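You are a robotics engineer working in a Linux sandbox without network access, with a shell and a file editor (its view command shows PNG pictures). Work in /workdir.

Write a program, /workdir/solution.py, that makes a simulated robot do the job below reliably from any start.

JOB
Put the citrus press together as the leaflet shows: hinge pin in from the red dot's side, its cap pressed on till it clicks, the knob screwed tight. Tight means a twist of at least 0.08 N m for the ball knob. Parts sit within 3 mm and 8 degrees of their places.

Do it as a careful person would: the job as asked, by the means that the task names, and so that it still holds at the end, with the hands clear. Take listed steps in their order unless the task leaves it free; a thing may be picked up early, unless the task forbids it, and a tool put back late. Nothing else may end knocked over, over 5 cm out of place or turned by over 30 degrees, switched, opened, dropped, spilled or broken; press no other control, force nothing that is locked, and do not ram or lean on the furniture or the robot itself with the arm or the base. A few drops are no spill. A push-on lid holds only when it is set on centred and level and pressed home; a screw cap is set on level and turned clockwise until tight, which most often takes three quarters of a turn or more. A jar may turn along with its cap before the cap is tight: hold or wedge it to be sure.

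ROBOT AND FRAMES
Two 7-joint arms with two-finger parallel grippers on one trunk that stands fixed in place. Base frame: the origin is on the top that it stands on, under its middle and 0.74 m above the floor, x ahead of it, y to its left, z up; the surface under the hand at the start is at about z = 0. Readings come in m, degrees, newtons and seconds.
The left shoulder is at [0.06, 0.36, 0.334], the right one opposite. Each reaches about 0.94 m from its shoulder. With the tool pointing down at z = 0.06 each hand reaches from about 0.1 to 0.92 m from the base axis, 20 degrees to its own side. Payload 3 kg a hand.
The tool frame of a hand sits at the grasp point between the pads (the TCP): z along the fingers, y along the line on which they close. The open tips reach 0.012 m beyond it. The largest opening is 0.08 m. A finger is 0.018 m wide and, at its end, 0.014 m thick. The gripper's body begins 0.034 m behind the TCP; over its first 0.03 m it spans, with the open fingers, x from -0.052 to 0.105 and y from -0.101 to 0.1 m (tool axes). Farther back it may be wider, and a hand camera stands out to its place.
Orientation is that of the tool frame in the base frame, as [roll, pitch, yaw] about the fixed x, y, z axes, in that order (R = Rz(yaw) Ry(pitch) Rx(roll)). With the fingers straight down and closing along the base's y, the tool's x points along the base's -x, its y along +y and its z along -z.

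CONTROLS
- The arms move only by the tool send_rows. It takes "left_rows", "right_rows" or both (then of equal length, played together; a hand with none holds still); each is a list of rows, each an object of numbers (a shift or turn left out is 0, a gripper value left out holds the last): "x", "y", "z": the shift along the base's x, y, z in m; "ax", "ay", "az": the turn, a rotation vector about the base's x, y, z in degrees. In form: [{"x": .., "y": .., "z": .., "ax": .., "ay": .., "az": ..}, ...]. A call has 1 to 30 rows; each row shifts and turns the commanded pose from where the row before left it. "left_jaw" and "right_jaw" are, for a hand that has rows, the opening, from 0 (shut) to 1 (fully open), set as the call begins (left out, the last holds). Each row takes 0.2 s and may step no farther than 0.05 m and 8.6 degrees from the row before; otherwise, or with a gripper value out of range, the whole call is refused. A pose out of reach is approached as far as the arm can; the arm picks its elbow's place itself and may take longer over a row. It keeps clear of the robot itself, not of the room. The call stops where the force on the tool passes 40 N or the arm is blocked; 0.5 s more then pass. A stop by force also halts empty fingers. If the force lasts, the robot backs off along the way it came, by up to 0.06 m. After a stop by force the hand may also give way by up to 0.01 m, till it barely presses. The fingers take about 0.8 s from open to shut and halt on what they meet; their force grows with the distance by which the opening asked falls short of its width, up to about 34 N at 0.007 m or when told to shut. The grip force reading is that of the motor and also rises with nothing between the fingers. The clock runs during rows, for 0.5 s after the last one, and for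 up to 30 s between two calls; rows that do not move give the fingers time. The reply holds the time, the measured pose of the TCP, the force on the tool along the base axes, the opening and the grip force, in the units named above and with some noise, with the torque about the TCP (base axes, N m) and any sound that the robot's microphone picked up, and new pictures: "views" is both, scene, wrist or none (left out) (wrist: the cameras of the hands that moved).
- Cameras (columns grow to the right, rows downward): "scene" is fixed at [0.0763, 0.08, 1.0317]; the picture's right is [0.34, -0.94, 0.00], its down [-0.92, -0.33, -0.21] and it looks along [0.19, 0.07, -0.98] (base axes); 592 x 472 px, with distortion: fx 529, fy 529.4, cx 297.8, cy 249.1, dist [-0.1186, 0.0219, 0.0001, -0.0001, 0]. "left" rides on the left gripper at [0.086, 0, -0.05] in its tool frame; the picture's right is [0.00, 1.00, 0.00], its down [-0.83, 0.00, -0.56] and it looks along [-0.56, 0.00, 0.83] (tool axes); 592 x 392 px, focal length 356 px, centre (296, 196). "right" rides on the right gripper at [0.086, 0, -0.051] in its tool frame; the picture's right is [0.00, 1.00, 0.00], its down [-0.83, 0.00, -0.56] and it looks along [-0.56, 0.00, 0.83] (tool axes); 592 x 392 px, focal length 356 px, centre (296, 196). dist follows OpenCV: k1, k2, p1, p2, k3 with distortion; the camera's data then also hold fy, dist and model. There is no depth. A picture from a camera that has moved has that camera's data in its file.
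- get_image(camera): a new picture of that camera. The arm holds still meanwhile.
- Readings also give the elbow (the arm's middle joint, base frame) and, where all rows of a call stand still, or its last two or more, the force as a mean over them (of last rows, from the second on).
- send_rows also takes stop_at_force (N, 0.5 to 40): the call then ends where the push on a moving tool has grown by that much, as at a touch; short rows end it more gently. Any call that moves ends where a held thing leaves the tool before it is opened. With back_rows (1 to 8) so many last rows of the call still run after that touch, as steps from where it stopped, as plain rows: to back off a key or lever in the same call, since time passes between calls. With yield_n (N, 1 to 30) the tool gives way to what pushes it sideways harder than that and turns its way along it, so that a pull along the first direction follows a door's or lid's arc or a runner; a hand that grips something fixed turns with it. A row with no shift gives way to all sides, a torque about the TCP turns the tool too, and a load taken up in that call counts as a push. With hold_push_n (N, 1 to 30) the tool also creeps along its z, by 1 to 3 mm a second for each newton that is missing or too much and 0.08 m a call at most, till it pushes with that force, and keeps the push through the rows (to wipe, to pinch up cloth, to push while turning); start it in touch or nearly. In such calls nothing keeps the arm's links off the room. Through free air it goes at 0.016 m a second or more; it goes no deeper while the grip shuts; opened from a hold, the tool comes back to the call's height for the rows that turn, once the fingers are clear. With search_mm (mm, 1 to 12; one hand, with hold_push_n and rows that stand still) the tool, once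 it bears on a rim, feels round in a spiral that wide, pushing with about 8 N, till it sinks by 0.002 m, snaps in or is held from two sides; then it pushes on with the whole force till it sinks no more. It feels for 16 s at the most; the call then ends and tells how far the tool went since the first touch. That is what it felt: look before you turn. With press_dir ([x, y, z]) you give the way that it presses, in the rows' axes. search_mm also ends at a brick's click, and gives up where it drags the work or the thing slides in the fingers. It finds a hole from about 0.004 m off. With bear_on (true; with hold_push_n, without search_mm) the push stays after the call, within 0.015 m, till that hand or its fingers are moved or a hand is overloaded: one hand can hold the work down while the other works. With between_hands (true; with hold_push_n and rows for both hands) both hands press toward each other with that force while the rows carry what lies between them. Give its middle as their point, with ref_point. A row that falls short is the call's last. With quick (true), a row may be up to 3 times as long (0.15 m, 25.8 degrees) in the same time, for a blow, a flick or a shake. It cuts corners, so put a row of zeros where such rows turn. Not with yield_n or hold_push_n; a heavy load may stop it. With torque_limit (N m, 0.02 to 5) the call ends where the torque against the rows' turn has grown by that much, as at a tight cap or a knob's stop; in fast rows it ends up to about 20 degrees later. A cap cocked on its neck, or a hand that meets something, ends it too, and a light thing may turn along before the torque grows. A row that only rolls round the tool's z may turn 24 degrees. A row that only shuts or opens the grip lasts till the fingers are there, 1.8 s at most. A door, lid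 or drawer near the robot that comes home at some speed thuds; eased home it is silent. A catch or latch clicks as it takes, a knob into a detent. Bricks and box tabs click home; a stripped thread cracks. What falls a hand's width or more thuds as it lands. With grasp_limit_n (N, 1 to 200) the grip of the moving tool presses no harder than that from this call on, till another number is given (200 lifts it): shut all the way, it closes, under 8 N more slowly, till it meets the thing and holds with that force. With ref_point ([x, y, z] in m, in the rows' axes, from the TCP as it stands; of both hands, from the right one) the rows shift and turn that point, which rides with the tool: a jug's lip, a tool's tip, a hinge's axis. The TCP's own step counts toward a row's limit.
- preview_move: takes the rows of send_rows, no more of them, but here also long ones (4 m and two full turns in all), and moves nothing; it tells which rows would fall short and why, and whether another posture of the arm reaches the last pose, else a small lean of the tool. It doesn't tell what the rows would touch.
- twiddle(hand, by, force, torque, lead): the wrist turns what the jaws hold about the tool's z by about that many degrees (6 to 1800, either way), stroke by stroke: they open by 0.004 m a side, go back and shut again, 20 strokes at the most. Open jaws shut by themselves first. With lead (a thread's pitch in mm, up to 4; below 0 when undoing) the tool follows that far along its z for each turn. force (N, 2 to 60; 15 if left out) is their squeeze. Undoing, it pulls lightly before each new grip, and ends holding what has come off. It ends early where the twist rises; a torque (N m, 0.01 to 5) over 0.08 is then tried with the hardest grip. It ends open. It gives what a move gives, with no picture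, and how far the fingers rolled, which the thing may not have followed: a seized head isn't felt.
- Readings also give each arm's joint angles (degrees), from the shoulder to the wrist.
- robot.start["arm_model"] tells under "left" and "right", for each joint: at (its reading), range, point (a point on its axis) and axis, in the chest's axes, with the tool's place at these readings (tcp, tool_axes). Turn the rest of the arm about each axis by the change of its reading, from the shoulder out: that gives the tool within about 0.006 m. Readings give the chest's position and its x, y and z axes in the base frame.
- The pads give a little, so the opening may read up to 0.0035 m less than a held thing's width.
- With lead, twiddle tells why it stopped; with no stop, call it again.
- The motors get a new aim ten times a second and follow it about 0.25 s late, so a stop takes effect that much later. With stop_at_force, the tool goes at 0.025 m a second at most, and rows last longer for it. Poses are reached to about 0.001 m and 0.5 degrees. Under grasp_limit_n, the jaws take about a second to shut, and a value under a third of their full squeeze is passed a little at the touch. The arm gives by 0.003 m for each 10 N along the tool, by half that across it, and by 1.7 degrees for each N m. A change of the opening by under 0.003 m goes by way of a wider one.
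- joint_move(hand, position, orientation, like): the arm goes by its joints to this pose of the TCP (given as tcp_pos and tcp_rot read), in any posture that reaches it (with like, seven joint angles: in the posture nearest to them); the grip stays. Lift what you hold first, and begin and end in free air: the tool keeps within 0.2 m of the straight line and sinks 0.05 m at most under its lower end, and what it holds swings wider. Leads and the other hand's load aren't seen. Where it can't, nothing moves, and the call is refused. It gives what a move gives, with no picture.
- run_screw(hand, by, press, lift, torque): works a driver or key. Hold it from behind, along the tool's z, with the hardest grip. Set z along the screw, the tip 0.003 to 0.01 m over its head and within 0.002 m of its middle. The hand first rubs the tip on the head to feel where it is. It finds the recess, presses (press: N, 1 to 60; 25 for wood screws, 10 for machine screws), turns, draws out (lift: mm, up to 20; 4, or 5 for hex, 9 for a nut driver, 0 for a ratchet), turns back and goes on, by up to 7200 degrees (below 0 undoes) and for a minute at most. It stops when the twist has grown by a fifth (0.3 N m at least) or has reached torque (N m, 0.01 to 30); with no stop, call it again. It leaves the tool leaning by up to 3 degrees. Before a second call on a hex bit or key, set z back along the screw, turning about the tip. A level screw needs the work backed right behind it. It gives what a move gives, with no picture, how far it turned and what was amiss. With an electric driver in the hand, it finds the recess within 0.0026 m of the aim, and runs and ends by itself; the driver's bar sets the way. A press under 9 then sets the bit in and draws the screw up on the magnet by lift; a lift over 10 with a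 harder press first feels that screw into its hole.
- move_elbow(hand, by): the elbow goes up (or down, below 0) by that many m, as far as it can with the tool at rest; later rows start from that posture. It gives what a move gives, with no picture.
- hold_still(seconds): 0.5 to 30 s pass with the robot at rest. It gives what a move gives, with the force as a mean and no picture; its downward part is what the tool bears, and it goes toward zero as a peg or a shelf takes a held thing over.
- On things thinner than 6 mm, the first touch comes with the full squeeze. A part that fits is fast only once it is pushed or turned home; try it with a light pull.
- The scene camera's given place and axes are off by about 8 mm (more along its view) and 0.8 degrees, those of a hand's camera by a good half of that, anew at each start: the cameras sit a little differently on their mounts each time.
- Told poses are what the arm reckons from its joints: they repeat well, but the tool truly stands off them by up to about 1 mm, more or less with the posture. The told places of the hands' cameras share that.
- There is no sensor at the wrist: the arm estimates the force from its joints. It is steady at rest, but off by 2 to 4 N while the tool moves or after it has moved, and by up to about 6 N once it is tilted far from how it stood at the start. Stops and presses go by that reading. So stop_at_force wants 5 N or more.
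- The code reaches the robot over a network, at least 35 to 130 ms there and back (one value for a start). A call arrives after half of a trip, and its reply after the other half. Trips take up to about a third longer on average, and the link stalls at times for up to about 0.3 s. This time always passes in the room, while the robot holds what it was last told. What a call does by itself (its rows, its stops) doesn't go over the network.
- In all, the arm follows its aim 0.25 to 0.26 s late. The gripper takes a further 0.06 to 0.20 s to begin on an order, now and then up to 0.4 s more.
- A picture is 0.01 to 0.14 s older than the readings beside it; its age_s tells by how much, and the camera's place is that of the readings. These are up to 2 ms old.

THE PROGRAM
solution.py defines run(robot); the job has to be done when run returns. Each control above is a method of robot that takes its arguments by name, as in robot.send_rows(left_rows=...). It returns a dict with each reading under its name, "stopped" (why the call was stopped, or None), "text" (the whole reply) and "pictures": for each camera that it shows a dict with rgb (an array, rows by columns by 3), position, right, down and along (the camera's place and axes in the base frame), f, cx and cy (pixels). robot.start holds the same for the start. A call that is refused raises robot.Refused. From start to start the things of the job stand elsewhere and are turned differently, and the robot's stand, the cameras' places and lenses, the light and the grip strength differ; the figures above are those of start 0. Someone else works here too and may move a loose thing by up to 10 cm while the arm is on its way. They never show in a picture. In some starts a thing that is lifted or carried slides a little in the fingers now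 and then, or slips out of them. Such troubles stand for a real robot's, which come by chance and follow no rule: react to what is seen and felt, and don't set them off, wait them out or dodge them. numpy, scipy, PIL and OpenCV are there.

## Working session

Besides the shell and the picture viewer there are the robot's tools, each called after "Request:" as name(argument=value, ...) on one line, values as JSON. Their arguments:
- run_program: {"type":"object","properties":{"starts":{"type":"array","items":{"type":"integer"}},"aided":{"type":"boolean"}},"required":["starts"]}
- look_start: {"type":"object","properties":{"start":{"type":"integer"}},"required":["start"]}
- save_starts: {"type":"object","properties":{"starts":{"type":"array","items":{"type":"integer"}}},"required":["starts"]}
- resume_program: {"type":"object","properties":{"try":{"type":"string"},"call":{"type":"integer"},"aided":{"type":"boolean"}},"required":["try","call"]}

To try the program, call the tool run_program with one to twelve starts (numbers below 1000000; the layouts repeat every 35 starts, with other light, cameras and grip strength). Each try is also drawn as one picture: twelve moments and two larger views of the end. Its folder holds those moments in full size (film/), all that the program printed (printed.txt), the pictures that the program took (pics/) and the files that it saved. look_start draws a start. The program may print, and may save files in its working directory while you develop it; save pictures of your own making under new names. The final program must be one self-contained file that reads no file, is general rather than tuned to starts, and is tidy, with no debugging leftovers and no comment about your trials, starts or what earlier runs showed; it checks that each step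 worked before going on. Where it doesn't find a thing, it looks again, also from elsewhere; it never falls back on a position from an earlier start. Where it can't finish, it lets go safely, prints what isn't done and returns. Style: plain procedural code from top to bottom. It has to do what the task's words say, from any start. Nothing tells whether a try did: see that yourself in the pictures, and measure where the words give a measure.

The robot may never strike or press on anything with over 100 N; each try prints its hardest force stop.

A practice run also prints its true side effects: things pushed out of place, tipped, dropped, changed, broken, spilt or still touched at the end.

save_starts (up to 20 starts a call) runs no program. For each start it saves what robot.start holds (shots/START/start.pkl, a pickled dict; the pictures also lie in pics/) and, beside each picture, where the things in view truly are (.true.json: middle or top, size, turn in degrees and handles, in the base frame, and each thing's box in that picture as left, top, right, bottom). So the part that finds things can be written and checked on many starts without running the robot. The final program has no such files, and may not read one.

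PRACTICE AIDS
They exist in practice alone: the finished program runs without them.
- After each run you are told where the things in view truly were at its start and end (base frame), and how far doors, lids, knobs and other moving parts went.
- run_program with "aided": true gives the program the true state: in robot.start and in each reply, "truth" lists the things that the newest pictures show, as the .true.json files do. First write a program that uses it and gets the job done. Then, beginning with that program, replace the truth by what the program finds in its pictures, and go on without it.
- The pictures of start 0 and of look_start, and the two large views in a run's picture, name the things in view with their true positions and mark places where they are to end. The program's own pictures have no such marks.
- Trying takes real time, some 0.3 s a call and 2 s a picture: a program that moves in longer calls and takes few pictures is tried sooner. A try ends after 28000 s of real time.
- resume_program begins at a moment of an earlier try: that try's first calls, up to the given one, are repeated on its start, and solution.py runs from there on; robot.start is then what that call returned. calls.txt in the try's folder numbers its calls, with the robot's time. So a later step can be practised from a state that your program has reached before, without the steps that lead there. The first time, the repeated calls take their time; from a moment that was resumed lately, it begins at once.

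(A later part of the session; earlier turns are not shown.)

```bash
cd /workdir/dev && cat src/e_grasps.py src/f_move.py
```

```text
# ---------------------------------------------------------------- how each part is taken and put

CAMERA = pose((86, 0, -50.3), np.column_stack([(0, 1, 0), (-0.827, 0, -0.562), (-0.562, 0, 0.827)]))
CAMERA[:3, :3] = Rotation.from_matrix(CAMERA[:3, :3]).as_matrix()
ROUND = ("cup", "reamer", "knob")
MIDDLE = {"stand": (0, 0, 70), "cup": (0, 0, 35), "funnel": (10, 0, 22), "reamer": (0, 0, 10), "lever": (0, 0, 45),
          "pin": (0, 0, 0), "cap": (0, 0, 0), "knob": (0, 0, 15)}
# The width that the fingers take hold of, and their opening before and after.
WIDTH = {"cup": 55, "funnel": 14, "reamer": 39, "lever": 15.6, "pin": 16, "cap": 15.6, "knob": 27}
OPENING = {"cup": 74, "funnel": 34, "reamer": 58, "lever": 36, "pin": 30, "cap": 30, "knob": 46}
# The way by which a part leaves its place, in the stand's frame, and how far it goes till it is free.
WAY_OUT = {"cup": (0, 0, 6), "funnel": (0, 0, 19), "reamer": (0, 0, 13), "lever": (0, 0, 17.5),
           "pin": (42, 0, 0), "cap": (-9, 0, 0), "knob": (0, 0, 13)}
# The knob is let go on its thread, the reamer just inside the funnel's rim, where the fingers still have room.
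LET_GO = {"knob": 7, "reamer": 7.5}
# How each part can lie on the table; it is set down in the first of these poses.
LYING = {"stand": [shift()], "cup": [shift()], "funnel": [shift()], "reamer": [shift()], "lever": [shift()],
         "pin": [shift(z=6) @ spin(y=-6.9)], "cap": [shift(z=7.9)],
         "knob": [shift(), shift(z=13.6) @ spin(y=72.7) @ shift(z=-15.9)]}
# The cost under which a way is as good as any.
EASY = 6


def on_rest(name):
    return name in ("pin", "cap") and name not in job["mounted"] and job["at"][name][2, 3] > 15


def on_stand(name):
    return name in job["mounted"] or name in job["at"] and name != job["held"] and job["at"][name][2, 3] > 45


def sag(tilt):
    """How much deeper the round corner of a tilted finger reaches than the tip of an upright one."""
    return 8.5 * np.cos(np.radians(tilt)) + 5.5 * np.sin(np.radians(abs(tilt))) - 8.5


def grasps(name, to_mount=True):
    """Tool poses in the part's frame, with what each is worth less than the best."""
    if name == "cup" and to_mount:
        return [(tool((-9, 0, 34), 0, 60), 0), (tool((-8, 0, 36), 0, 66), 0.3)]
    if name == "knob" and to_mount:
        return [(tool((0, 0, 18)), 0)]
    if name == "cap" and not to_mount and on_rest(name):
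        return [(spin(x=roll) @ tool((0, 0, 8.8 + 0.085 * tilt + 0.16 * abs(roll)), heading, tilt),
                 abs(roll) / 6 + tilt / 15) for roll in (0, -7, 7, -14, 14) for tilt in (0, 25) for heading in (0, 180)]
    found = []
    for tilt in (0, 15, 30, 45) if name in ROUND and to_mount else (0, 15, 30, 45, -15, -30):
        reach = 9 + 0.115 * abs(tilt)
        where = {"cup": (0, 0, 52), "funnel": (42 + reach, 0, 29), "reamer": (0, 0, 17.5), "lever": (0, 14, 50),
                 "pin": (16 + reach, 0, 5.2), "cap": (5 - reach, 0, 5.2), "knob": (0, 0, 18)}[name]
        heading = {"funnel": 180, "lever": 90, "pin": 180}.get(name, 0)
        cost = abs(tilt - 15 * (name in ("lever", "pin"))) / (15 if name == "cap" else 40) + (tilt < 0)
        found.append((raised(tool(where, heading, tilt), sag(tilt)), cost))
        if name not in ROUND and not to_mount:
            found.append((raised(tool(where, heading + 180, -tilt), sag(tilt)), cost + 0.5))
    if name == "cup":
        found += grasps(name)
    if name == "lever" and not to_mount:
        found += [(shift(y=along) @ G, cost + 3) for G, cost in found for along in (-45, 45)]
    return [(G, cost) for G, cost in found if clearance((G @ CAMERA)[None, :3, 3], HULL[name])[0] > 37]


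def raised(T, by):
    return shift(z=by) @ T


def looking_at(T, point, distance, lowest):
    """A tool pose turned like T whose camera has the point in the middle, with the whole hand above `lowest`."""
    T, camera = pose(axes=T[:3, :3]), pose(axes=T[:3, :3]) @ CAMERA
    T[:3, 3] = point - camera[:3, 3] - distance * camera[:3, 2]
    return raised(T, max(0, lowest - apply(T, hand_points(0))[:, 2].min()))


def ways_to_take(name, T, grasp):
    """Paths to a part that stands on the table: a look, a pose over it and the grasp."""
    turns, options = [(np.eye(4), 0)], []
    if name in ROUND:
        turns = [(spin(z=turn), 0) for turn in range(0, 360, 15)]
    elif name == "pin" and on_rest(name):
        turns += [(spin(x=roll), 0.5) for roll in (-14, 14)]
    for turn, cost in turns:
        G = T @ turn @ grasp
        look = looking_at(G, apply(T, MIDDLE[name]), 210 if name == "lever" else 160, 80)
        options.append(dict(cost=cost, turn=turn, path=[look, raised(G, 55), G]))
    return options


def ways_to_set_down(name, spots, grasp):
    options = []
    for spot in spots:
        for goal in [spot @ spin(z=turn) for turn in (range(0, 360, 15) if name in ROUND else [0])]:
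            G = goal @ grasp
            options.append(dict(cost=0, goal=goal, path=[raised(G, 110), raised(G, 55), G],
                                load=apply(inv(grasp), cloud(HULL[name]))))
    return options


def ways_to_mount(name, grasp):
    """Paths that bring a held part to its place. `way` and `goal` are the part's poses in the stand's frame."""
    S, options = job["at"]["stand"], []
    out = np.array(WAY_OUT[name], float)
    if name == "cup":
        turns = [(spin(z=90 + side), entry) for side in range(-90, 91, 10) for entry in (-20, 0, 20)
                 if abs(side + entry) <= 90]
    elif name in ROUND:
        turns = [(spin(z=turn), 0) for turn in range(0, 360, 15)]
    elif name in ("pin", "cap"):
        turns = [(spin(x=roll), roll / 2) for roll in range(-90, 91, 15)]
    else:
        turns = [(np.eye(4), 0)]
    for turn, slant in turns:
        goal = PLACE[name] @ turn
        if name == "cup":
            back = (goal @ spin(z=slant))[:3, 0]
            lean = goal @ shift(-26.5) @ spin(y=-6) @ shift(26.5) @ inv(goal)
            way = [shift(*-70 * back + (0, 0, 75)) @ lean, shift(*-70 * back + out) @ lean, shift(*out) @ lean,
                   shift(z=1)]
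        elif name in ("pin", "cap"):
            outside = out + np.sign(out) * 12
            way = [shift(*outside + 55 * turn[:3, 2]), shift(*outside), shift(*np.sign(out) * 3)]
        else:
            way = [shift(z=max(55, 185 - goal[2, 3])), shift(*out), shift(z=LET_GO.get(name, 0.7))]
        way = [step @ goal for step in way]
        path = [S @ step @ grasp for step in way]
        if name in ("pin", "cap", "knob"):
            path.insert(0, looking_at(path[-1], apply(S @ goal, (0, 0, -15)), 190, 100))
        else:
            path.insert(0, S @ shift(0, -75 * (name == "funnel"), 100 if name == "cup" else 20) @ way[0] @ grasp)
        if name == "knob":
            path += [path[-1] @ spin(z=-angle) for angle in (30, 60, 90)]
        options.append(dict(cost=abs(slant) / 50, goal=goal, way=way, path=path,
                            load=apply(inv(grasp), cloud(HULL[name]))))
    return options


def ways_to_push():
    """Paths by which shut fingers come to push on the head of the pin."""
    head, options = job["at"]["stand"] @ PLACE["pin"] @ shift(27), []
    for roll in range(-90, 91, 30):
        for heading, tilt in [(0, -20), (0, -45), (0, -70), (0, -87), (180, 45), (180, 70), (180, 87)]:
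            G = head @ spin(x=roll) @ tool((0, 0, 0), heading, tilt)
            push = -head[:3, 0] @ G[:3, :3]
            G = G @ shift(*-4.3 * push - (4.4 * np.sign(round(push[0], 3)), 0, 7.9))
            path = [shift(*30 * head[:3, 0]) @ G @ shift(z=-55), shift(*14 * head[:3, 0]) @ G, G]
            options.append(dict(cost=abs(roll) / 200, path=path))
    return options


def choose_pair(hand, puts, bound):
    """The cheapest way to put the cap on while the other hand pushes on the pin."""
    pushes, best = ways_to_push(), None
    puts = filter(None, [choose(hand, [put], WIDTH["cap"], ["cap"], bound) for put in puts])
    for put in sorted(puts, key=lambda put: put["cost"]):
        push = choose(OTHER[hand], pushes, 0, ["cap", "pin"], bound - put["cost"], put["last_joints"])
        if push:
            bound = put["cost"] + push["cost"]
            best = dict(put, cost=bound)
    return best


def choose_put(hand, name, puts, mounts, bound=np.inf):
    if name == "cap" and mounts:
        return choose_pair(hand, puts, bound)
    return choose(hand, puts, WIDTH[name] + 8, [name] + ["funnel"] * (name == "reamer" and mounts), bound)


def plan_transfer(name, sources, spots=None):
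    """The best hand and grasp to take a part at one of the sources and to mount it, or to set it on a spot."""
    best, bound = None, np.inf
    for grasp, cost in grasps(name, not spots):
        takes = [dict(way, source=T) for T in sources for way in ways_to_take(name, T, grasp)]
        puts = ways_to_set_down(name, spots, grasp) if spots else ways_to_mount(name, grasp)
        for hand in SIDE:
            take = choose(hand, takes, OPENING[name], [name], bound - cost)
            if not take:
                continue
            put = choose_put(hand, name, puts, not spots, bound - cost - take["cost"])
            if put:
                bound = cost + take["cost"] + put["cost"]
                best = dict(name=name, hand=hand, grasp=grasp, take=take, put=put, cost=bound, mounts=not spots)
    return best


def free_spots(name):
    """Lists of poses in which a part could be set down on bare table, the best places first."""
    grid = np.stack(np.meshgrid(np.arange(75, 500, 15), np.arange(-360, 740, 15), [10]), -1).reshape(-1, 3)
    inside = np.minimum(grid[:, 1] - job["table"][0], job["table"][1] - grid[:, 1])
    solids = obstacles([name])[1:] + arm_foot("left") + arm_foot("right")
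    room = np.minimum(clearance(grid, solids, 130), inside - 20) - abs(cloud(HULL[name])[:, :2]).max()
    worth = np.where(room > 12, room - 0.15 * np.linalg.norm(grid - job["at"][name][:3, 3], axis=1), -999)
    while worth.max() > -999:
        spot = grid[worth.argmax()]
        worth[np.linalg.norm(grid - spot, axis=1) < 75] = -999
        yield [flat(*spot[:2], yaw) @ LYING[name][0] for yaw in range(0, 1 if name in ROUND else 360, 30)]


def plan_detour(name):
    """A way to set a part down elsewhere, so that it can be mounted from there. The cost is that of the mounting."""
    best = None
    for tries, poses in enumerate(free_spots(name)):
        if tries > (2 if best else 9):
            break
        for _ in range(3):
            second = plan_transfer(name, poses)
            if not second or best and second["cost"] > best["cost"] - 0.5:
                break
            first = plan_transfer(name, [job["at"][name]], [second["take"]["source"]])
            if first:
                best = dict(first, cost=second["cost"])
                break
            poses = [T for T in poses if T is not second["take"]["source"]]
    return best


def least_cost(name, mounts, bound):
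    """What it costs to take a part up or to mount it with any hand and grasp, as far as that lies under the bound."""
    for grasp, cost in grasps(name, mounts):
        ways = ways_to_mount(name, grasp) if mounts else ways_to_take(name, job["at"][name], grasp)
        for hand in SIDE:
            if mounts:
                way = choose_put(hand, name, ways, True, bound - cost)
            else:
                way = choose(hand, ways, OPENING[name], [name], bound - cost)
            bound = cost + way["cost"] if way else bound
            if bound < EASY:
                return bound
    return bound


def difficulty(names, bound):
    worst = 0
    for name in names:
        for mounts in (False, True):
            worst = max(worst, least_cost(name, mounts, bound)) if worst < bound else bound
    return worst


def move_stand(T):
    """What is on the stand goes along with it."""
    step = upright(T) @ inv(upright(job["at"]["stand"]))
    job["at"].update({name: step @ job["at"][name] for name in job["at"] if on_stand(name)})


def stand_places():
    """Poses to which the stand has a free way over the table: roomy ones before both arms first."""
    S = job["at"]["stand"]
    body = np.vstack([apply(inv(S) @ job["at"][name], cloud(HULL[name], 18)) for name in job["mounted"]])
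    solids = obstacles(job["mounted"])[1:] + arm_foot("left") + arm_foot("right")
    steps = np.array([(x, y, turn) for x in range(-150, 151, 30) for y in range(-210, 211, 30)
                      for turn in range(-90, 91, 30) if job["table"][0] + 110 < S[1, 3] + y < job["table"][1] - 110])
    goals = [shift(x, y) @ S @ spin(z=turn) for x, y, turn in steps]
    room = clearance(np.stack([apply(T, body) for T in goals]), solids, 50).min(1)
    off_middle = np.linalg.norm(S[:2, 3] + steps[:, :2] - (340, 90), axis=1)
    worth = np.where(room > 14, room - 0.2 * off_middle - 0.08 * np.linalg.norm(steps, axis=1), -999)
    least = min(14, room_along([S], body, solids) - 2)
    while worth.max() > -999:
        i = worth.argmax()
        worth[i] = -999
        if room_along([between(S, goals[i], share / 8) for share in range(9)], body, solids) > least:
            worth[np.linalg.norm((steps - steps[i]) * (1, 1, 1.7), axis=1) < 65] = -999
            yield goals[i]


def hinge_grasps():
    """Tool poses, in the stand's frame, that take the pin's head and the cap between the fingers."""
    return [(tool((-1.3, HINGE_Y, HINGE_Z + 3), heading, tilt), abs(tilt) / 40)
            for heading in (90, 270) for tilt in range(-30, 46, 15)]


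def way_to_slide(goal):
    """The best hand and grasp to take the stand by its column and to slide it to a pose."""
    S, options = job["at"]["stand"], []
    holds = [(tool((0, HINGE_Y, height), heading, tilt), cost) for height, heading, tilt, cost in
             [(137, 90, 0, 0), (137, 270, 0, 0), (134, 0, 0, 1), (134, 180, 0, 1), (110, 270, 60, 2)]]
    for grasp, cost in hinge_grasps() if "cap" in job["checked"] else holds:
        G = S @ grasp
        approach = [looking_at(G, apply(S, MIDDLE["stand"]), 230, 200), G @ shift(z=-55), G]
        slide = [between(S, goal, share / 4) @ grasp for share in range(1, 5)] + [goal @ grasp @ shift(z=-55)]
        squeeze = hand_cost(dict(path=approach), wide(), []) + hand_cost(dict(path=slide), wide(), job["mounted"])
        options.append(dict(cost=cost, hand_cost=squeeze, path=approach + slide, grasp=grasp, goal=goal))
    ways = filter(None, [choose(hand, options, wide(), job["mounted"], 14) for hand in SIDE])
    return min(ways, key=lambda way: way["cost"], default=None)


def wide():
    """The opening with which the fingers go over the stand's column."""
    return 76 if "cap" in job["mounted"] else 60


def plan_slide(names):
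    """A way to slide the stand to where the named parts are easier to mount, if it is hard where it stands."""
    S, best, bound = job["at"]["stand"], None, difficulty(names, 20) - 2.5
    ways = filter(None, map(way_to_slide, stand_places()))
    for _ in range(16):
        way = next(ways, None) if bound > EASY else None
        if not way:
            break
        move_stand(way["goal"])
        cost = difficulty(names, bound)
        move_stand(S)
        if cost < bound:
            best, bound = way, cost - 1
    return best


def plan_next(name):
    """The next transfer on the way to mounting a part."""
    direct = None if name == "cap" and on_rest(name) else plan_transfer(name, [job["at"][name]])
    if direct and (direct["cost"] < 9 or name in job["set down"]):
        return direct
    detour = plan_detour(name)
    if direct and (not detour or detour["cost"] > direct["cost"] - 3):
        return direct
    if not detour:
        raise Trouble("the hands find no room to mount the %s" % name)
    return detour


def plan_put(name, mounts):
    """A new way for a part that is in the fingers already: to its place if it can, or else to a free spot."""
    hand, grasp = job["holder"], inv(job["in_hand"])
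    put = choose_put(hand, name, ways_to_mount(name, grasp), True) if mounts else None
    if put:
        return dict(name=name, hand=hand, put=put, mounts=True)
    for spots in free_spots(name):
        put = choose_put(hand, name, ways_to_set_down(name, spots, grasp), False)
        if put:
            return dict(name=name, hand=hand, put=put, mounts=False)
    raise Trouble("there is no place to put the %s" % name)

# ---------------------------------------------------------------- moving

STILL = np.zeros((1, 6))


def call(control, **arguments):
    try:
        job["read"] = getattr(job["robot"], control)(**arguments)
    except job["robot"].Refused as refusal:
        raise Trouble("%s was refused: %s" % (control, refusal))
    job["heard"] += str(job["read"].get("heard") or "")
    return job["read"]


def reading(hand, name):
    return np.array(job["read"][hand + "_" + name], float)


def tcp(hand):
    axes = Rotation.from_euler("xyz", reading(hand, "tcp_rot"), degrees=True).as_matrix()
    return pose(1000 * reading(hand, "tcp_pos"), axes)


def gap(hand):
    return 1000 * reading(hand, "finger_gap")


def rows_along(poses, step=25):
    """Rows through the poses, rounded so that the rounding does not add up."""
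    marks = [np.zeros(6)]
    for A, B in zip(poses, poses[1:]):
        leg, (length, angle) = np.concatenate(difference(A, B)), apart(A, B)
        count = int(max(length / step, angle / 7)) + 1
        marks += [marks[-1] + leg * (i + 1) / count for i in range(count)]
    return np.diff(np.round(marks, 1), axis=0)


def expect(hand, T):
    """Notes where the hand was sent. The arm scatters round its aim, so a reading corrects that only in part."""
    length, angle = apart(T, tcp(hand))
    job["sent"][hand] = between(T, tcp(hand), 0.3) if length < 1.6 and angle < 1 else tcp(hand)


def named(rows):
    return [dict(zip(("x", "y", "z", "ax", "ay", "az"), row.tolist())) for row in rows / [1e3, 1e3, 1e3, 1, 1, 1]]


def send(hand, rows, **options):
    """Plays rows and tells whether they ran to their end."""
    for first in range(0, len(rows), 30):
        part, T = rows[first:first + 30], job["sent"][hand]
        call("send_rows", **{hand + "_rows": named(part)}, **options)
        for row in part:
            T = pose(T[:3, 3] + row[:3], spin(*row[3:])[:3, :3] @ T[:3, :3])
        if job["read"]["stopped"]:
            job["sent"] = {each: tcp(each) for each in SIDE}
            return False
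        if part.any():
            expect(hand, T)
    return True


def shift_both(steps):
    """Shifts the aims of both hands at once. Under load the hands fall short of them."""
    call("send_rows", **{hand + "_rows": named(np.tile([*step / 2, 0, 0, 0], (2, 1))) for hand, step in steps.items()})
    for hand, step in steps.items():
        job["sent"][hand] = tcp(hand) if job["read"]["stopped"] else shift(*step) @ job["sent"][hand]


def leave_trail(hand, poses):
    """Keeps the way by which a hand came out of free air, less any loops."""
    trail = job["trail"][hand]
    for T in poses:
        again = [i for i, old in enumerate(trail) if max(apart(old, T)) < 3]
        trail[again[0] if again else len(trail):] = [T]


def move(hand, *poses, step=25):
    if not send(hand, rows_along([job["sent"][hand], *poses], step)):
        raise Trouble("the %s hand was stopped: %s" % (hand, job["read"]["stopped"]))
    if "short by" in job["read"]["text"] and apart(tcp(hand), poses[-1])[0] > 3 or apart(tcp(hand), poses[-1])[0] > 9:
        job["shunned"][hand].append(reading(hand, "joint angles"))
        raise Trouble("the %s hand fell short" % hand)
    leave_trail(hand, poses)


def feel(hand, T, force=10, step=4):
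    """Moves slowly till something pushes back, and tells whether it got there."""
    arrived = send(hand, rows_along([job["sent"][hand], T], step), stop_at_force=force)
    if arrived:
        leave_trail(hand, [T])
    return arrived


def hop(hand, T, joints):
    orientation = Rotation.from_matrix(T[:3, :3]).as_euler("xyz", degrees=True)
    call("joint_move", hand=hand, position=(T[:3, 3] / 1000).tolist(), orientation=orientation.tolist(),
         like=joints.tolist())
    expect(hand, T)
    if job["read"]["stopped"]:
        raise Trouble("the %s arm was stopped: %s" % (hand, job["read"]["stopped"]))


def back_out(hand):
    """Takes the hand back the way it came: by rows, or else by the joints."""
    trail = job["trail"][hand]
    if trail and max(apart(trail[0], tcp(hand))) > 3:
        try:
            move(hand, *trail[::-1], step=15)
        except Trouble:
            if job["read"]["stopped"]:
                raise
            del trail[int(np.argmin([apart(T, tcp(hand))[0] for T in trail])) + 1:]
            while trail:
                hop(hand, trail.pop(), reading(hand, "joint angles"))


def jaws(hand, opening, force=200):
    send(hand, np.repeat(STILL, 2, 0), grasp_limit_n=force, **{hand + "_jaw": float(np.clip(opening / 80, 0, 1))})


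def in_hops(way):
    """Cuts a way into hops so short that the arm does not look for a way of its own."""
    for a, b in zip(way, way[1:]):
        yield from np.linspace(a, b, int(abs((b - a) / [50, 35, 50, 40, 70, 60, 150]).max()) + 2)[1:]


def swing(hand, T, posture):
    """Takes the arm by its joints to a tool pose in a given posture. A posture that fails is shunned from then on."""
    points = hand_points(gap(hand))[::2]
    if job["holder"] == hand:
        points = np.vstack([points, apply(job["in_hand"], cloud(HULL[job["held"]], 12))])
    solids = obstacles([job["held"]]) + arm_hull(OTHER[hand], reading(OTHER[hand], "joint angles"))
    joints, job["trail"][hand] = posture, []
    try:
        for joints in in_hops(route(hand, reading(hand, "joint angles"), posture, points, solids)):
            hop(hand, T if np.allclose(joints, posture) else tool_poses(hand, joints)[0], joints)
    except Trouble:
        job["shunned"][hand].append(joints)
        raise
    job["trail"][hand] = [T]


def parked(hand):
    return abs(reading(hand, "joint angles") - PARK[hand]).max() < 7


def park(hand):
    if not parked(hand):
        back_out(hand)
        swing(hand, tool_poses(hand, PARK[hand])[0], PARK[hand])


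def set_out(hand, way):
    park(OTHER[hand])
    swing(hand, way["path"][0], way["joints"])


def visit(hand, poses):
    """Takes the hand to whichever of the poses suits the arm best, and tells whether there was one."""
    way = choose(hand, [dict(cost=cost, path=[T]) for T, cost in poses], 80, [job["held"]])
    if way:
        set_out(hand, way)
    return way is not None
```

```bash
cd /workdir/dev && cat src/g_fit.py src/h_see.py
```

```text
# ---------------------------------------------------------------- fitting the shapes to pictures
# A thing in a view is a mesh with a chain: poses and names of unknown nudges that lead from the camera to it.

def nudge(x):
    return shift(*x[:3]) @ spin(*x[3:])


def resolve(chain, state):
    T, frames = np.eye(4), {}
    for link in chain:
        if isinstance(link, str):
            frames[link] = T
            link = nudge(state[link]) if link in state else np.eye(4)
        T = T @ link
    return T, frames


def new_view(hand, reply):
    picture = reply["pictures"][hand]
    rgb = np.asarray(picture["rgb"], np.float32)
    soft = cv2.GaussianBlur(rgb, (0, 0), 0.7)
    red, green, blue = cv2.split(soft)
    return dict(hand=hand, tool=tcp(hand), gap=gap(hand), rgb=rgb, f=picture["f"], size=np.array(rgb.shape[1::-1]),
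                centre=np.array([picture["cx"], picture["cy"]]) - 0.5,
                layers=cv2.merge([soft.mean(2), 1.5 * (red - green), 1.2 * (green - blue)]))


def look(hand):
    send(hand, np.repeat(STILL, 2, 0), views="wrist")
    return new_view(hand, job["read"])


def project(view, points):
    return points[..., :2] / np.maximum(points[..., 2:], 1) * view["f"] + view["centre"]


def sample(image, pixels):
    x, y = pixels.astype(np.float32).reshape(len(pixels), -1, 2).transpose(2, 0, 1)
    values = cv2.remap(image, x, y, cv2.INTER_LINEAR, borderMode=cv2.BORDER_REPLICATE)
    return values.reshape(pixels.shape[:-1] + image.shape[2:])


def facing(shape, T):
    return ((inv(T)[:3, 3] - shape["points"][shape["faces"][:, 0]]) * shape["normals"]).sum(1) > 0


def hidden(view, points, scene):
    pixels, covered = project(view, points), np.zeros(len(points), bool)
    for shape, T in scene:
        corners = apply(T, shape["points"])
        spots = project(view, corners)
        near = np.flatnonzero((pixels > spots.min(0)).all(1) & (pixels < spots.max(0)).all(1) & ~covered)
        if not len(near):
            continue
        faces = shape["faces"][facing(shape, T)]
        M = np.concatenate([spots[faces], np.ones((len(faces), 3, 1))], 2)
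        good = (corners[faces, 2] > 8).all(1) & (abs(np.linalg.det(M)) > 0.05)
        faces, M = faces[good], np.linalg.inv(M[good])
        shares = [np.column_stack([pixels[near], np.ones(len(near))]) @ M[:, :, k].T for k in range(3)]
        i, j = np.nonzero((shares[0] > 0) & (shares[1] > 0) & (shares[2] > 0))
        depth = 1 / sum(shares[k][i, j] / corners[faces[j, k], 2] for k in range(3))
        covered[near[i[depth < points[near[i], 2] - 0.8]]] = True
    return covered


def outline(view, shape, T, others=(), step=3.5):
    """Points, in the camera's frame, on the edges of a shape that show, and the edges' normals in the picture."""
    a, b = facing(shape, T)[shape["sides"].T]
    ends = apply(T, shape["points"])[shape["edges"][(a != b) | (a & shape["crease"])]]
    ends = ends[(ends[:, :, 2] > 20).all(1)]
    run = project(view, ends[:, 1]) - project(view, ends[:, 0])
    length = np.linalg.norm(run, axis=1) + 1e-9
    marks = np.arange(step / 2, length.sum(), step)
    edge = np.searchsorted(np.cumsum(length), marks)
    share = ((np.cumsum(length)[edge] - marks) / length[edge])[:, None]
    points = ends[edge, 0] * share + ends[edge, 1] * (1 - share)
    pixels = project(view, points)
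    keep = np.flatnonzero((pixels > 4).all(1) & (pixels < view["size"] - 5).all(1))
    keep = keep[~hidden(view, points[keep], [(shape, T), *others])]
    return points[keep], (run[edge, ::-1] * [1, -1] / length[edge, None])[keep]


def find_edges(view, pixels, normals, width):
    """How far along its normal the nearest clear edge lies from each pixel, and how clear that edge is."""
    offsets = np.arange(-np.ceil(2.5 * width) - 1.5, np.ceil(2.5 * width) + 1.6, 0.5)
    lines = pixels[:, None] + offsets[:, None] * normals[:, None]
    along = (normals[:, ::-1] * [1, -1])[:, None]
    profile = np.mean([sample(view["layers"], lines + k * along) for k in (-2, -1, 0, 1, 2)], 0)
    slope = np.linalg.norm(profile[:, 3:] - profile[:, :-3], axis=2) / 1.5 / (profile[:, :, :1].mean(1) + 25)
    offsets, inner = offsets[1:-4] + 0.75, slope[:, 1:-1]
    score = (inner >= slope[:, :-2]) * (inner > slope[:, 2:]) * inner / (inner + 0.08)
    best = (score * np.exp(-0.5 * (offsets / width) ** 2)).argmax(1)
    a, b, c = [slope[np.arange(len(best)), best + k] for k in range(3)]
    found = offsets[best] + 0.25 * np.clip((a - c) / np.minimum(a - 2 * b + c, -1e-9), -1, 1)
    return found, score.any(1) * b ** 2 / (b ** 2 + 0.05 ** 2)


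def scene_of(view, state):
    """The shapes of a view in the camera's frame, with the frames of their nudges."""
    return [(MESH[name], *resolve(chain, state)) for name, chain in view["things"]]


def edges_of(view, state, name):
    """For each thing of that name in the view: its outline, and the frames of its nudges."""
    scene = scene_of(view, state)
    for i, (shape, T, frames) in enumerate(scene):
        if view["things"][i][0] == name:
            others = [other[:2] for k, other in enumerate(scene) if k != i
                      and {name, view["things"][k][0]} != {"pad", "finger"} and view["things"][k][0] != "pad"]
            points, normals = outline(view, shape, T, others)
            if len(points) > 4:
                yield points, normals, frames


def fit(views, names, spread, reach=4, state=None):
    """Finds the nudges that lay the named things' outlines on the pictures' edges.

    `spread` tells how large each nudge is likely to be, `reach` how many pixels off the outlines may lie at first.
    Gives the nudges and the share of each outline that was seen, with the count of all "points" seen.
    """
    keys = list(spread)
    state = {key: np.array((state or {}).get(key, np.zeros(6)), float) for key in keys}
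    stiffness = 1 / np.maximum(np.concatenate([spread[key] for key in keys]), 1e-3) ** 2
    for width in [*np.geomspace(reach, 1, 2 + int(2.6 * np.log(reach))), 1]:
        slopes, misses, weights, owners = [np.zeros((0, 6 * len(keys)))], [[]], [[]], []
        for view in views:
            for name in names:
                for points, normals, frames in edges_of(view, state, name):
                    miss, weight = find_edges(view, project(view, points), normals, width)
                    pull = np.column_stack([normals, -(normals * points[:, :2]).sum(1) / points[:, 2]])
                    pull *= view["f"] / points[:, 2:]
                    slope = np.zeros((len(points), len(keys), 6))
                    for key, F in frames.items():
                        if key in spread:
                            twist = np.radians(np.cross(points - F[:3, 3] - F[:3, :3] @ state[key][:3], pull))
                            slope[:, keys.index(key)] = np.hstack([pull @ F[:3, :3], twist @ F[:3, :3]])
                    slopes.append(slope.reshape(len(points), -1))
                    misses.append(miss)
                    weights.append(weight)
                    owners += [name] * len(points)
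        J, miss, weight = np.vstack(slopes), np.concatenate(misses), np.concatenate(weights)
        x, change = np.concatenate([state[key] for key in keys]), np.zeros(J.shape[1])
        for _ in range(4):
            trust = weight / (1 + ((miss - J @ change) / (0.7 * width)) ** 2) ** 2 / (2 * width) ** 2
            change = np.linalg.solve((J.T * trust) @ J + np.diag(stiffness), J.T @ (trust * miss) - stiffness * x)
        state = dict(zip(keys, (x + change).reshape(-1, 6)))
    seen = weight * (abs(miss - J @ change) < 1.2)
    shares = {name: seen[np.array(owners) == name].sum() / max(owners.count(name), 20) for name in names}
    return state, dict(shares, points=seen.sum())


def edge_maps(view):
    """How clear an edge there is near each pixel, for eight directions of its normal."""
    if "edge_maps" not in view:
        light = cv2.blur(view["layers"][:, :, 0], (7, 7)) + 25
        dx, dy = [cv2.Sobel(view["layers"], cv2.CV_32F, *order) / 8 for order in ((1, 0), (0, 1))]
        maps = []
        for angle in np.arange(8) * np.pi / 8:
            across, along = [np.linalg.norm(dx * float(np.cos(a)) + dy * float(np.sin(a)), axis=2) / light
                             for a in (angle, angle + np.pi / 2)]
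            clear = np.maximum(across - along, 0) ** 2
            clear = cv2.dilate(clear / (clear + 0.05 ** 2), np.ones((2, 2), np.uint8), anchor=(0, 0))
            maps.append(cv2.GaussianBlur(clear, (0, 0), 0.8))
        view["edge_maps"] = np.pad(np.array(maps), ((0, 0), (1, 1), (1, 1)))
    return view["edge_maps"]


def edge_score(maps, pixels, normals):
    direction = np.round(np.arctan2(normals[..., 1], normals[..., 0]) * 8 / np.pi).astype(int) % 8
    x, y = [np.clip(pixels[..., i].astype(int) + 1, 0, maps.shape[2 - i] - 1) for i in (0, 1)]
    return maps[direction, y, x].mean(-1)


def sweep(view, name, key, reach, turns, step, around=np.zeros(6)):
    """The nudge under which a thing's outline meets most edges, from a grid of shifts and a list of turns."""
    axes = [np.arange(-(r // step), r // step + 1) * step for r in reach]
    shifts = np.stack(np.meshgrid(*axes), -1).reshape(-1, 3)
    best, top = around, -1
    for turn in turns:
        edges = list(edges_of(view, {key: around + (0, 0, 0, *turn)}, name))
        if edges:
            points, normals = [np.vstack([edge[i] for edge in edges]) for i in (0, 1)]
            every = len(points) // 250 + 1
            moved = points[::every] + (shifts @ edges[0][2][key][:3, :3].T)[:, None]
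            score = edge_score(edge_maps(view), project(view, moved), normals[::every]) * min(1, len(points) / 30)
            score *= 1 - 0.1 * np.linalg.norm(shifts, axis=1) / max(reach)
            if score.max() > top:
                best, top = around + (*shifts[score.argmax()], *turn), score.max()
    return {key: best}

# ---------------------------------------------------------------- measuring where things are

# How far a thing may lie from where it is thought to be: x, y, z and the turns about them, in its own frame.
ON_TABLE = (5, 5, 0, 0, 0, 6)
PLAY = {"cup": (2, 2, 0, 0, 0, 0), "funnel": (0.7, 0.7, 0.2, 0.3, 0.3, 3), "reamer": (0.8, 0.8, 0.2, 0.3, 0.3, 0),
        "lever": (1.5, 2, 0.5, 0.7, 0.7, 1), "pin": (3, 0.1, 0.1, 0, 0.3, 0.3), "cap": (3, 0.2, 0.2, 0, 1, 1),
        "knob": (2.5, 1, 3, 1, 1, 0)}
HINGED = (1.5, 0.3, 0.1, 0.1, 0.4, 1)
ASKEW = (8, 8, 8, 12, 12, 12)
STAND_NEAR = (0.6, 0.6, 0, 0, 0, 0.3)
IN_FINGERS = (0.4, 0.06, 0.4, 0.15, 0.8, 0.2)
SLIDE = (5, 0.2, 5, 0.5, 15, 0.7)
ARM_ERROR = (0.7, 0.7, 0.7, 0.1, 0.1, 0.1)
CAMERA_ERROR = (3, 3, 3, 0.5, 0.5, 0.5)


def furnish(view, slack="slack"):
    """Puts the fingers and all known things into a view."""
    eye = ["lens", job["eye"][view["hand"]]]
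    room, stand, things = eye + [slack, inv(view["tool"])], job["at"].get("stand"), []
    for side in (0, 180):
        things += [(name, eye + [spin(z=side) @ shift(y=view["gap"] / 2)]) for name in ("finger", "pad")]
    for name, T in job["at"].items():
        if name == job["held"]:
            if view["hand"] == job["holder"]:
                things.append((name, eye + [name, job["in_hand"]]))
        elif name in job["mounted"][1:]:
            place = inv(upright(stand)) @ stand @ PLACE[name]
            things.append((name, room + [upright(stand), "stand", place, name]))
        else:
            things.append((name, room + [upright(T), name, inv(upright(T)) @ T]))
    view["things"] = things
    return view


def adopt(view, state, names):
    """Takes over the fitted poses of the named things; what is mounted goes along with the stand."""
    for name, chain in view["things"]:
        if name in names or "stand" in names and name in job["mounted"]:
            T = inv(job["eye"][view["hand"]]) @ resolve(chain, state)[0]
            if name == job["held"]:
                job["in_hand"] = T
            job["at"][name] = view["tool"] @ T


def about_z(angles):
    return [(0, 0, angle) for angle in angles]


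def locate(view, name, reach=14):
    """Measures a thing that stands near its known place, and tells how well it showed."""
    furnish(view)
    turns = about_z([0] if name in ROUND else [-6, -3, 0, 3, 6])
    state = sweep(view, name, name, (reach, reach, 0), turns, 1.0)
    spread = {name: np.array(ON_TABLE) * 3, "slack": ARM_ERROR}
    state, seen = fit([view], [name], spread, 3, state)
    if seen[name] > 0.3:
        adopt(view, state, [name])
    return seen[name]


def check_grip(view):
    """Measures how the held part sits in the fingers. A large slide is believed only if it fits clearly better."""
    name = job["held"]
    state, seen = fit([furnish(view)], [name], {name: IN_FINGERS})
    swept = sweep(view, name, name, (8, 0, 8), [(0, turn, 0) for turn in range(-24, 25, 3)], 0.7)
    for start, reach in ((state, 7), (swept, 3)):
        slid, seen_slid = fit([view], [name], {name: SLIDE}, reach, start)
        if seen_slid[name] > seen[name] + 0.07 and seen_slid["points"] > seen["points"] + 5:
            state, seen = slid, seen_slid
    adopt(view, state, [name])
    return seen[name]


def furnish_all(views):
    """Furnishes views, and gives how far the arm may have been off at each."""
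    for i, view in enumerate(views):
        furnish(view, "slack %d" % i)
    return {"slack %d" % i: ARM_ERROR for i in range(len(views))}


def check_stand(*views, near=False):
    """Measures the stand and what is on it. From near by, too little of it shows to change much."""
    names = job["mounted"]
    if not near:
        job["at"]["stand"] = upright(job["at"]["stand"])
    spread = dict(furnish_all(views), stand=STAND_NEAR if near else ON_TABLE)
    spread.update({name: HINGED if name == "lever" and "pin" in names else PLAY[name] for name in names[1:]})
    state, seen = fit(views, names, spread, 7)
    if not near and seen["stand"] < 0.6:
        start = sweep(views[-1], "stand", "stand", (12, 12, 0), about_z(np.arange(-6, 7, 1.5)), 1)
        moved, seen_moved = fit(views, names, spread, state=start)
        if seen_moved["stand"] > seen["stand"] + 0.08:
            state, seen = moved, seen_moved
    adopt(views[-1], state, names)
    return seen


def look_at_stand(side, hands):
    """A picture of the stand with the camera toward one side, by the first of the hands that gets there."""
    middle = apply(job["at"]["stand"], MIDDLE["stand"])
    poses = [(looking_at(tool((0, 0, 0), side + turn, tilt), middle, 250, 200), abs(turn) / 30 + abs(tilt - 15) / 30)
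             for turn in (-40, -20, 0, 20, 40) for tilt in (-15, 0, 15, 30, 45)]
    for hand in hands:
        if visit(hand, poses):
            return [look(hand)]
    return []


def seat(name):
    """The frame in which a part's place is reckoned: the stand's, but the knob follows the play of the lever."""
    return job["at"]["lever"] @ inv(PLACE["lever"]) if name == "knob" else job["at"]["stand"]


def in_place(name):
    """The lever's eye has to be in line with the holes in the cheeks."""
    step, turn = difference(PLACE[name], inv(seat(name)) @ job["at"][name])
    return np.linalg.norm(step) < 3 and np.linalg.norm(turn) < 6 and (name != "lever" or abs(step[1]) < 1.4)


def find_askew(views, name):
    """Measures a part that lies on the stand somewhere near its place, and tells whether there is one."""
    spread = dict(furnish_all(views), **{name: ASKEW})
    turns = [(a, b, c) for a in (-16, -8, 0, 8, 16) for b in (-16, -8, 0, 8, 16)
             for c in ((-24, -12, 0, 12, 24) if name == "funnel" else (0,))]
    starts = [sweep(view, name, name, (10, 10, 10), turns, 2, np.array([0, 0, 6, 0, 0, 0])) for view in views[-2:]]
    state, seen = max([fit(views, [name], spread, 5, start) for start in starts + [None]], key=lambda f: f[1]["points"])
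    adopt(views[-1], state, [name])
    return seen[name] > 0.5


def inspect(name, first_views=()):
    """Looks at the stand from several sides till a part shows in its place.

    If it does not, it counts as not mounted, and its pose is kept only if it lies askew on the stand.
    """
    job["mounted"] += [name] * (name not in job["mounted"])
    job["at"][name], views = seat(name) @ PLACE[name], []
    for side in (None, 180, 90, 270, 0):
        for view in first_views if side is None else look_at_stand(side, sorted(SIDE, key=parked)):
            seen = check_stand(view)
            if seen["stand"] < 0.35:
                raise Trouble("the stand is not where it was")
            views.append(view)
            if seen[name] > 0.48 and in_place(name):
                return True
    askew = views and name in ("funnel", "reamer", "lever") and find_askew(views, name)
    if not (askew and in_place(name)):
        job["mounted"].remove(name)
    if not askew:
        del job["at"][name]
    return name in job["mounted"]


def calibrate(hand):
    """Finds how the camera truly sits on the hand, from the pads and from several sides of the stand."""
    views = [view for side in (90, 180, 270) for view in look_at_stand(side, [hand])]
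    if not views:
        return
    spread = dict(furnish_all(views), lens=CAMERA_ERROR, stand=ON_TABLE)
    state, _ = fit(views, ["stand", "pad"], spread, 14)
    start = state | sweep(views[0], "pad", "lens", (3.5, 3.5, 5), about_z([0]), 0.35, state["lens"])
    state, seen = fit(views, ["stand", "pad"], spread, 3, start)
    if seen["stand"] < 0.45 or seen["pad"] < 0.4:
        raise Trouble("the stand is not where it was")
    job["eye"][hand] = nudge(state["lens"]) @ job["eye"][hand]
    move_stand(job["at"]["stand"] @ nudge(state["stand"]))
```

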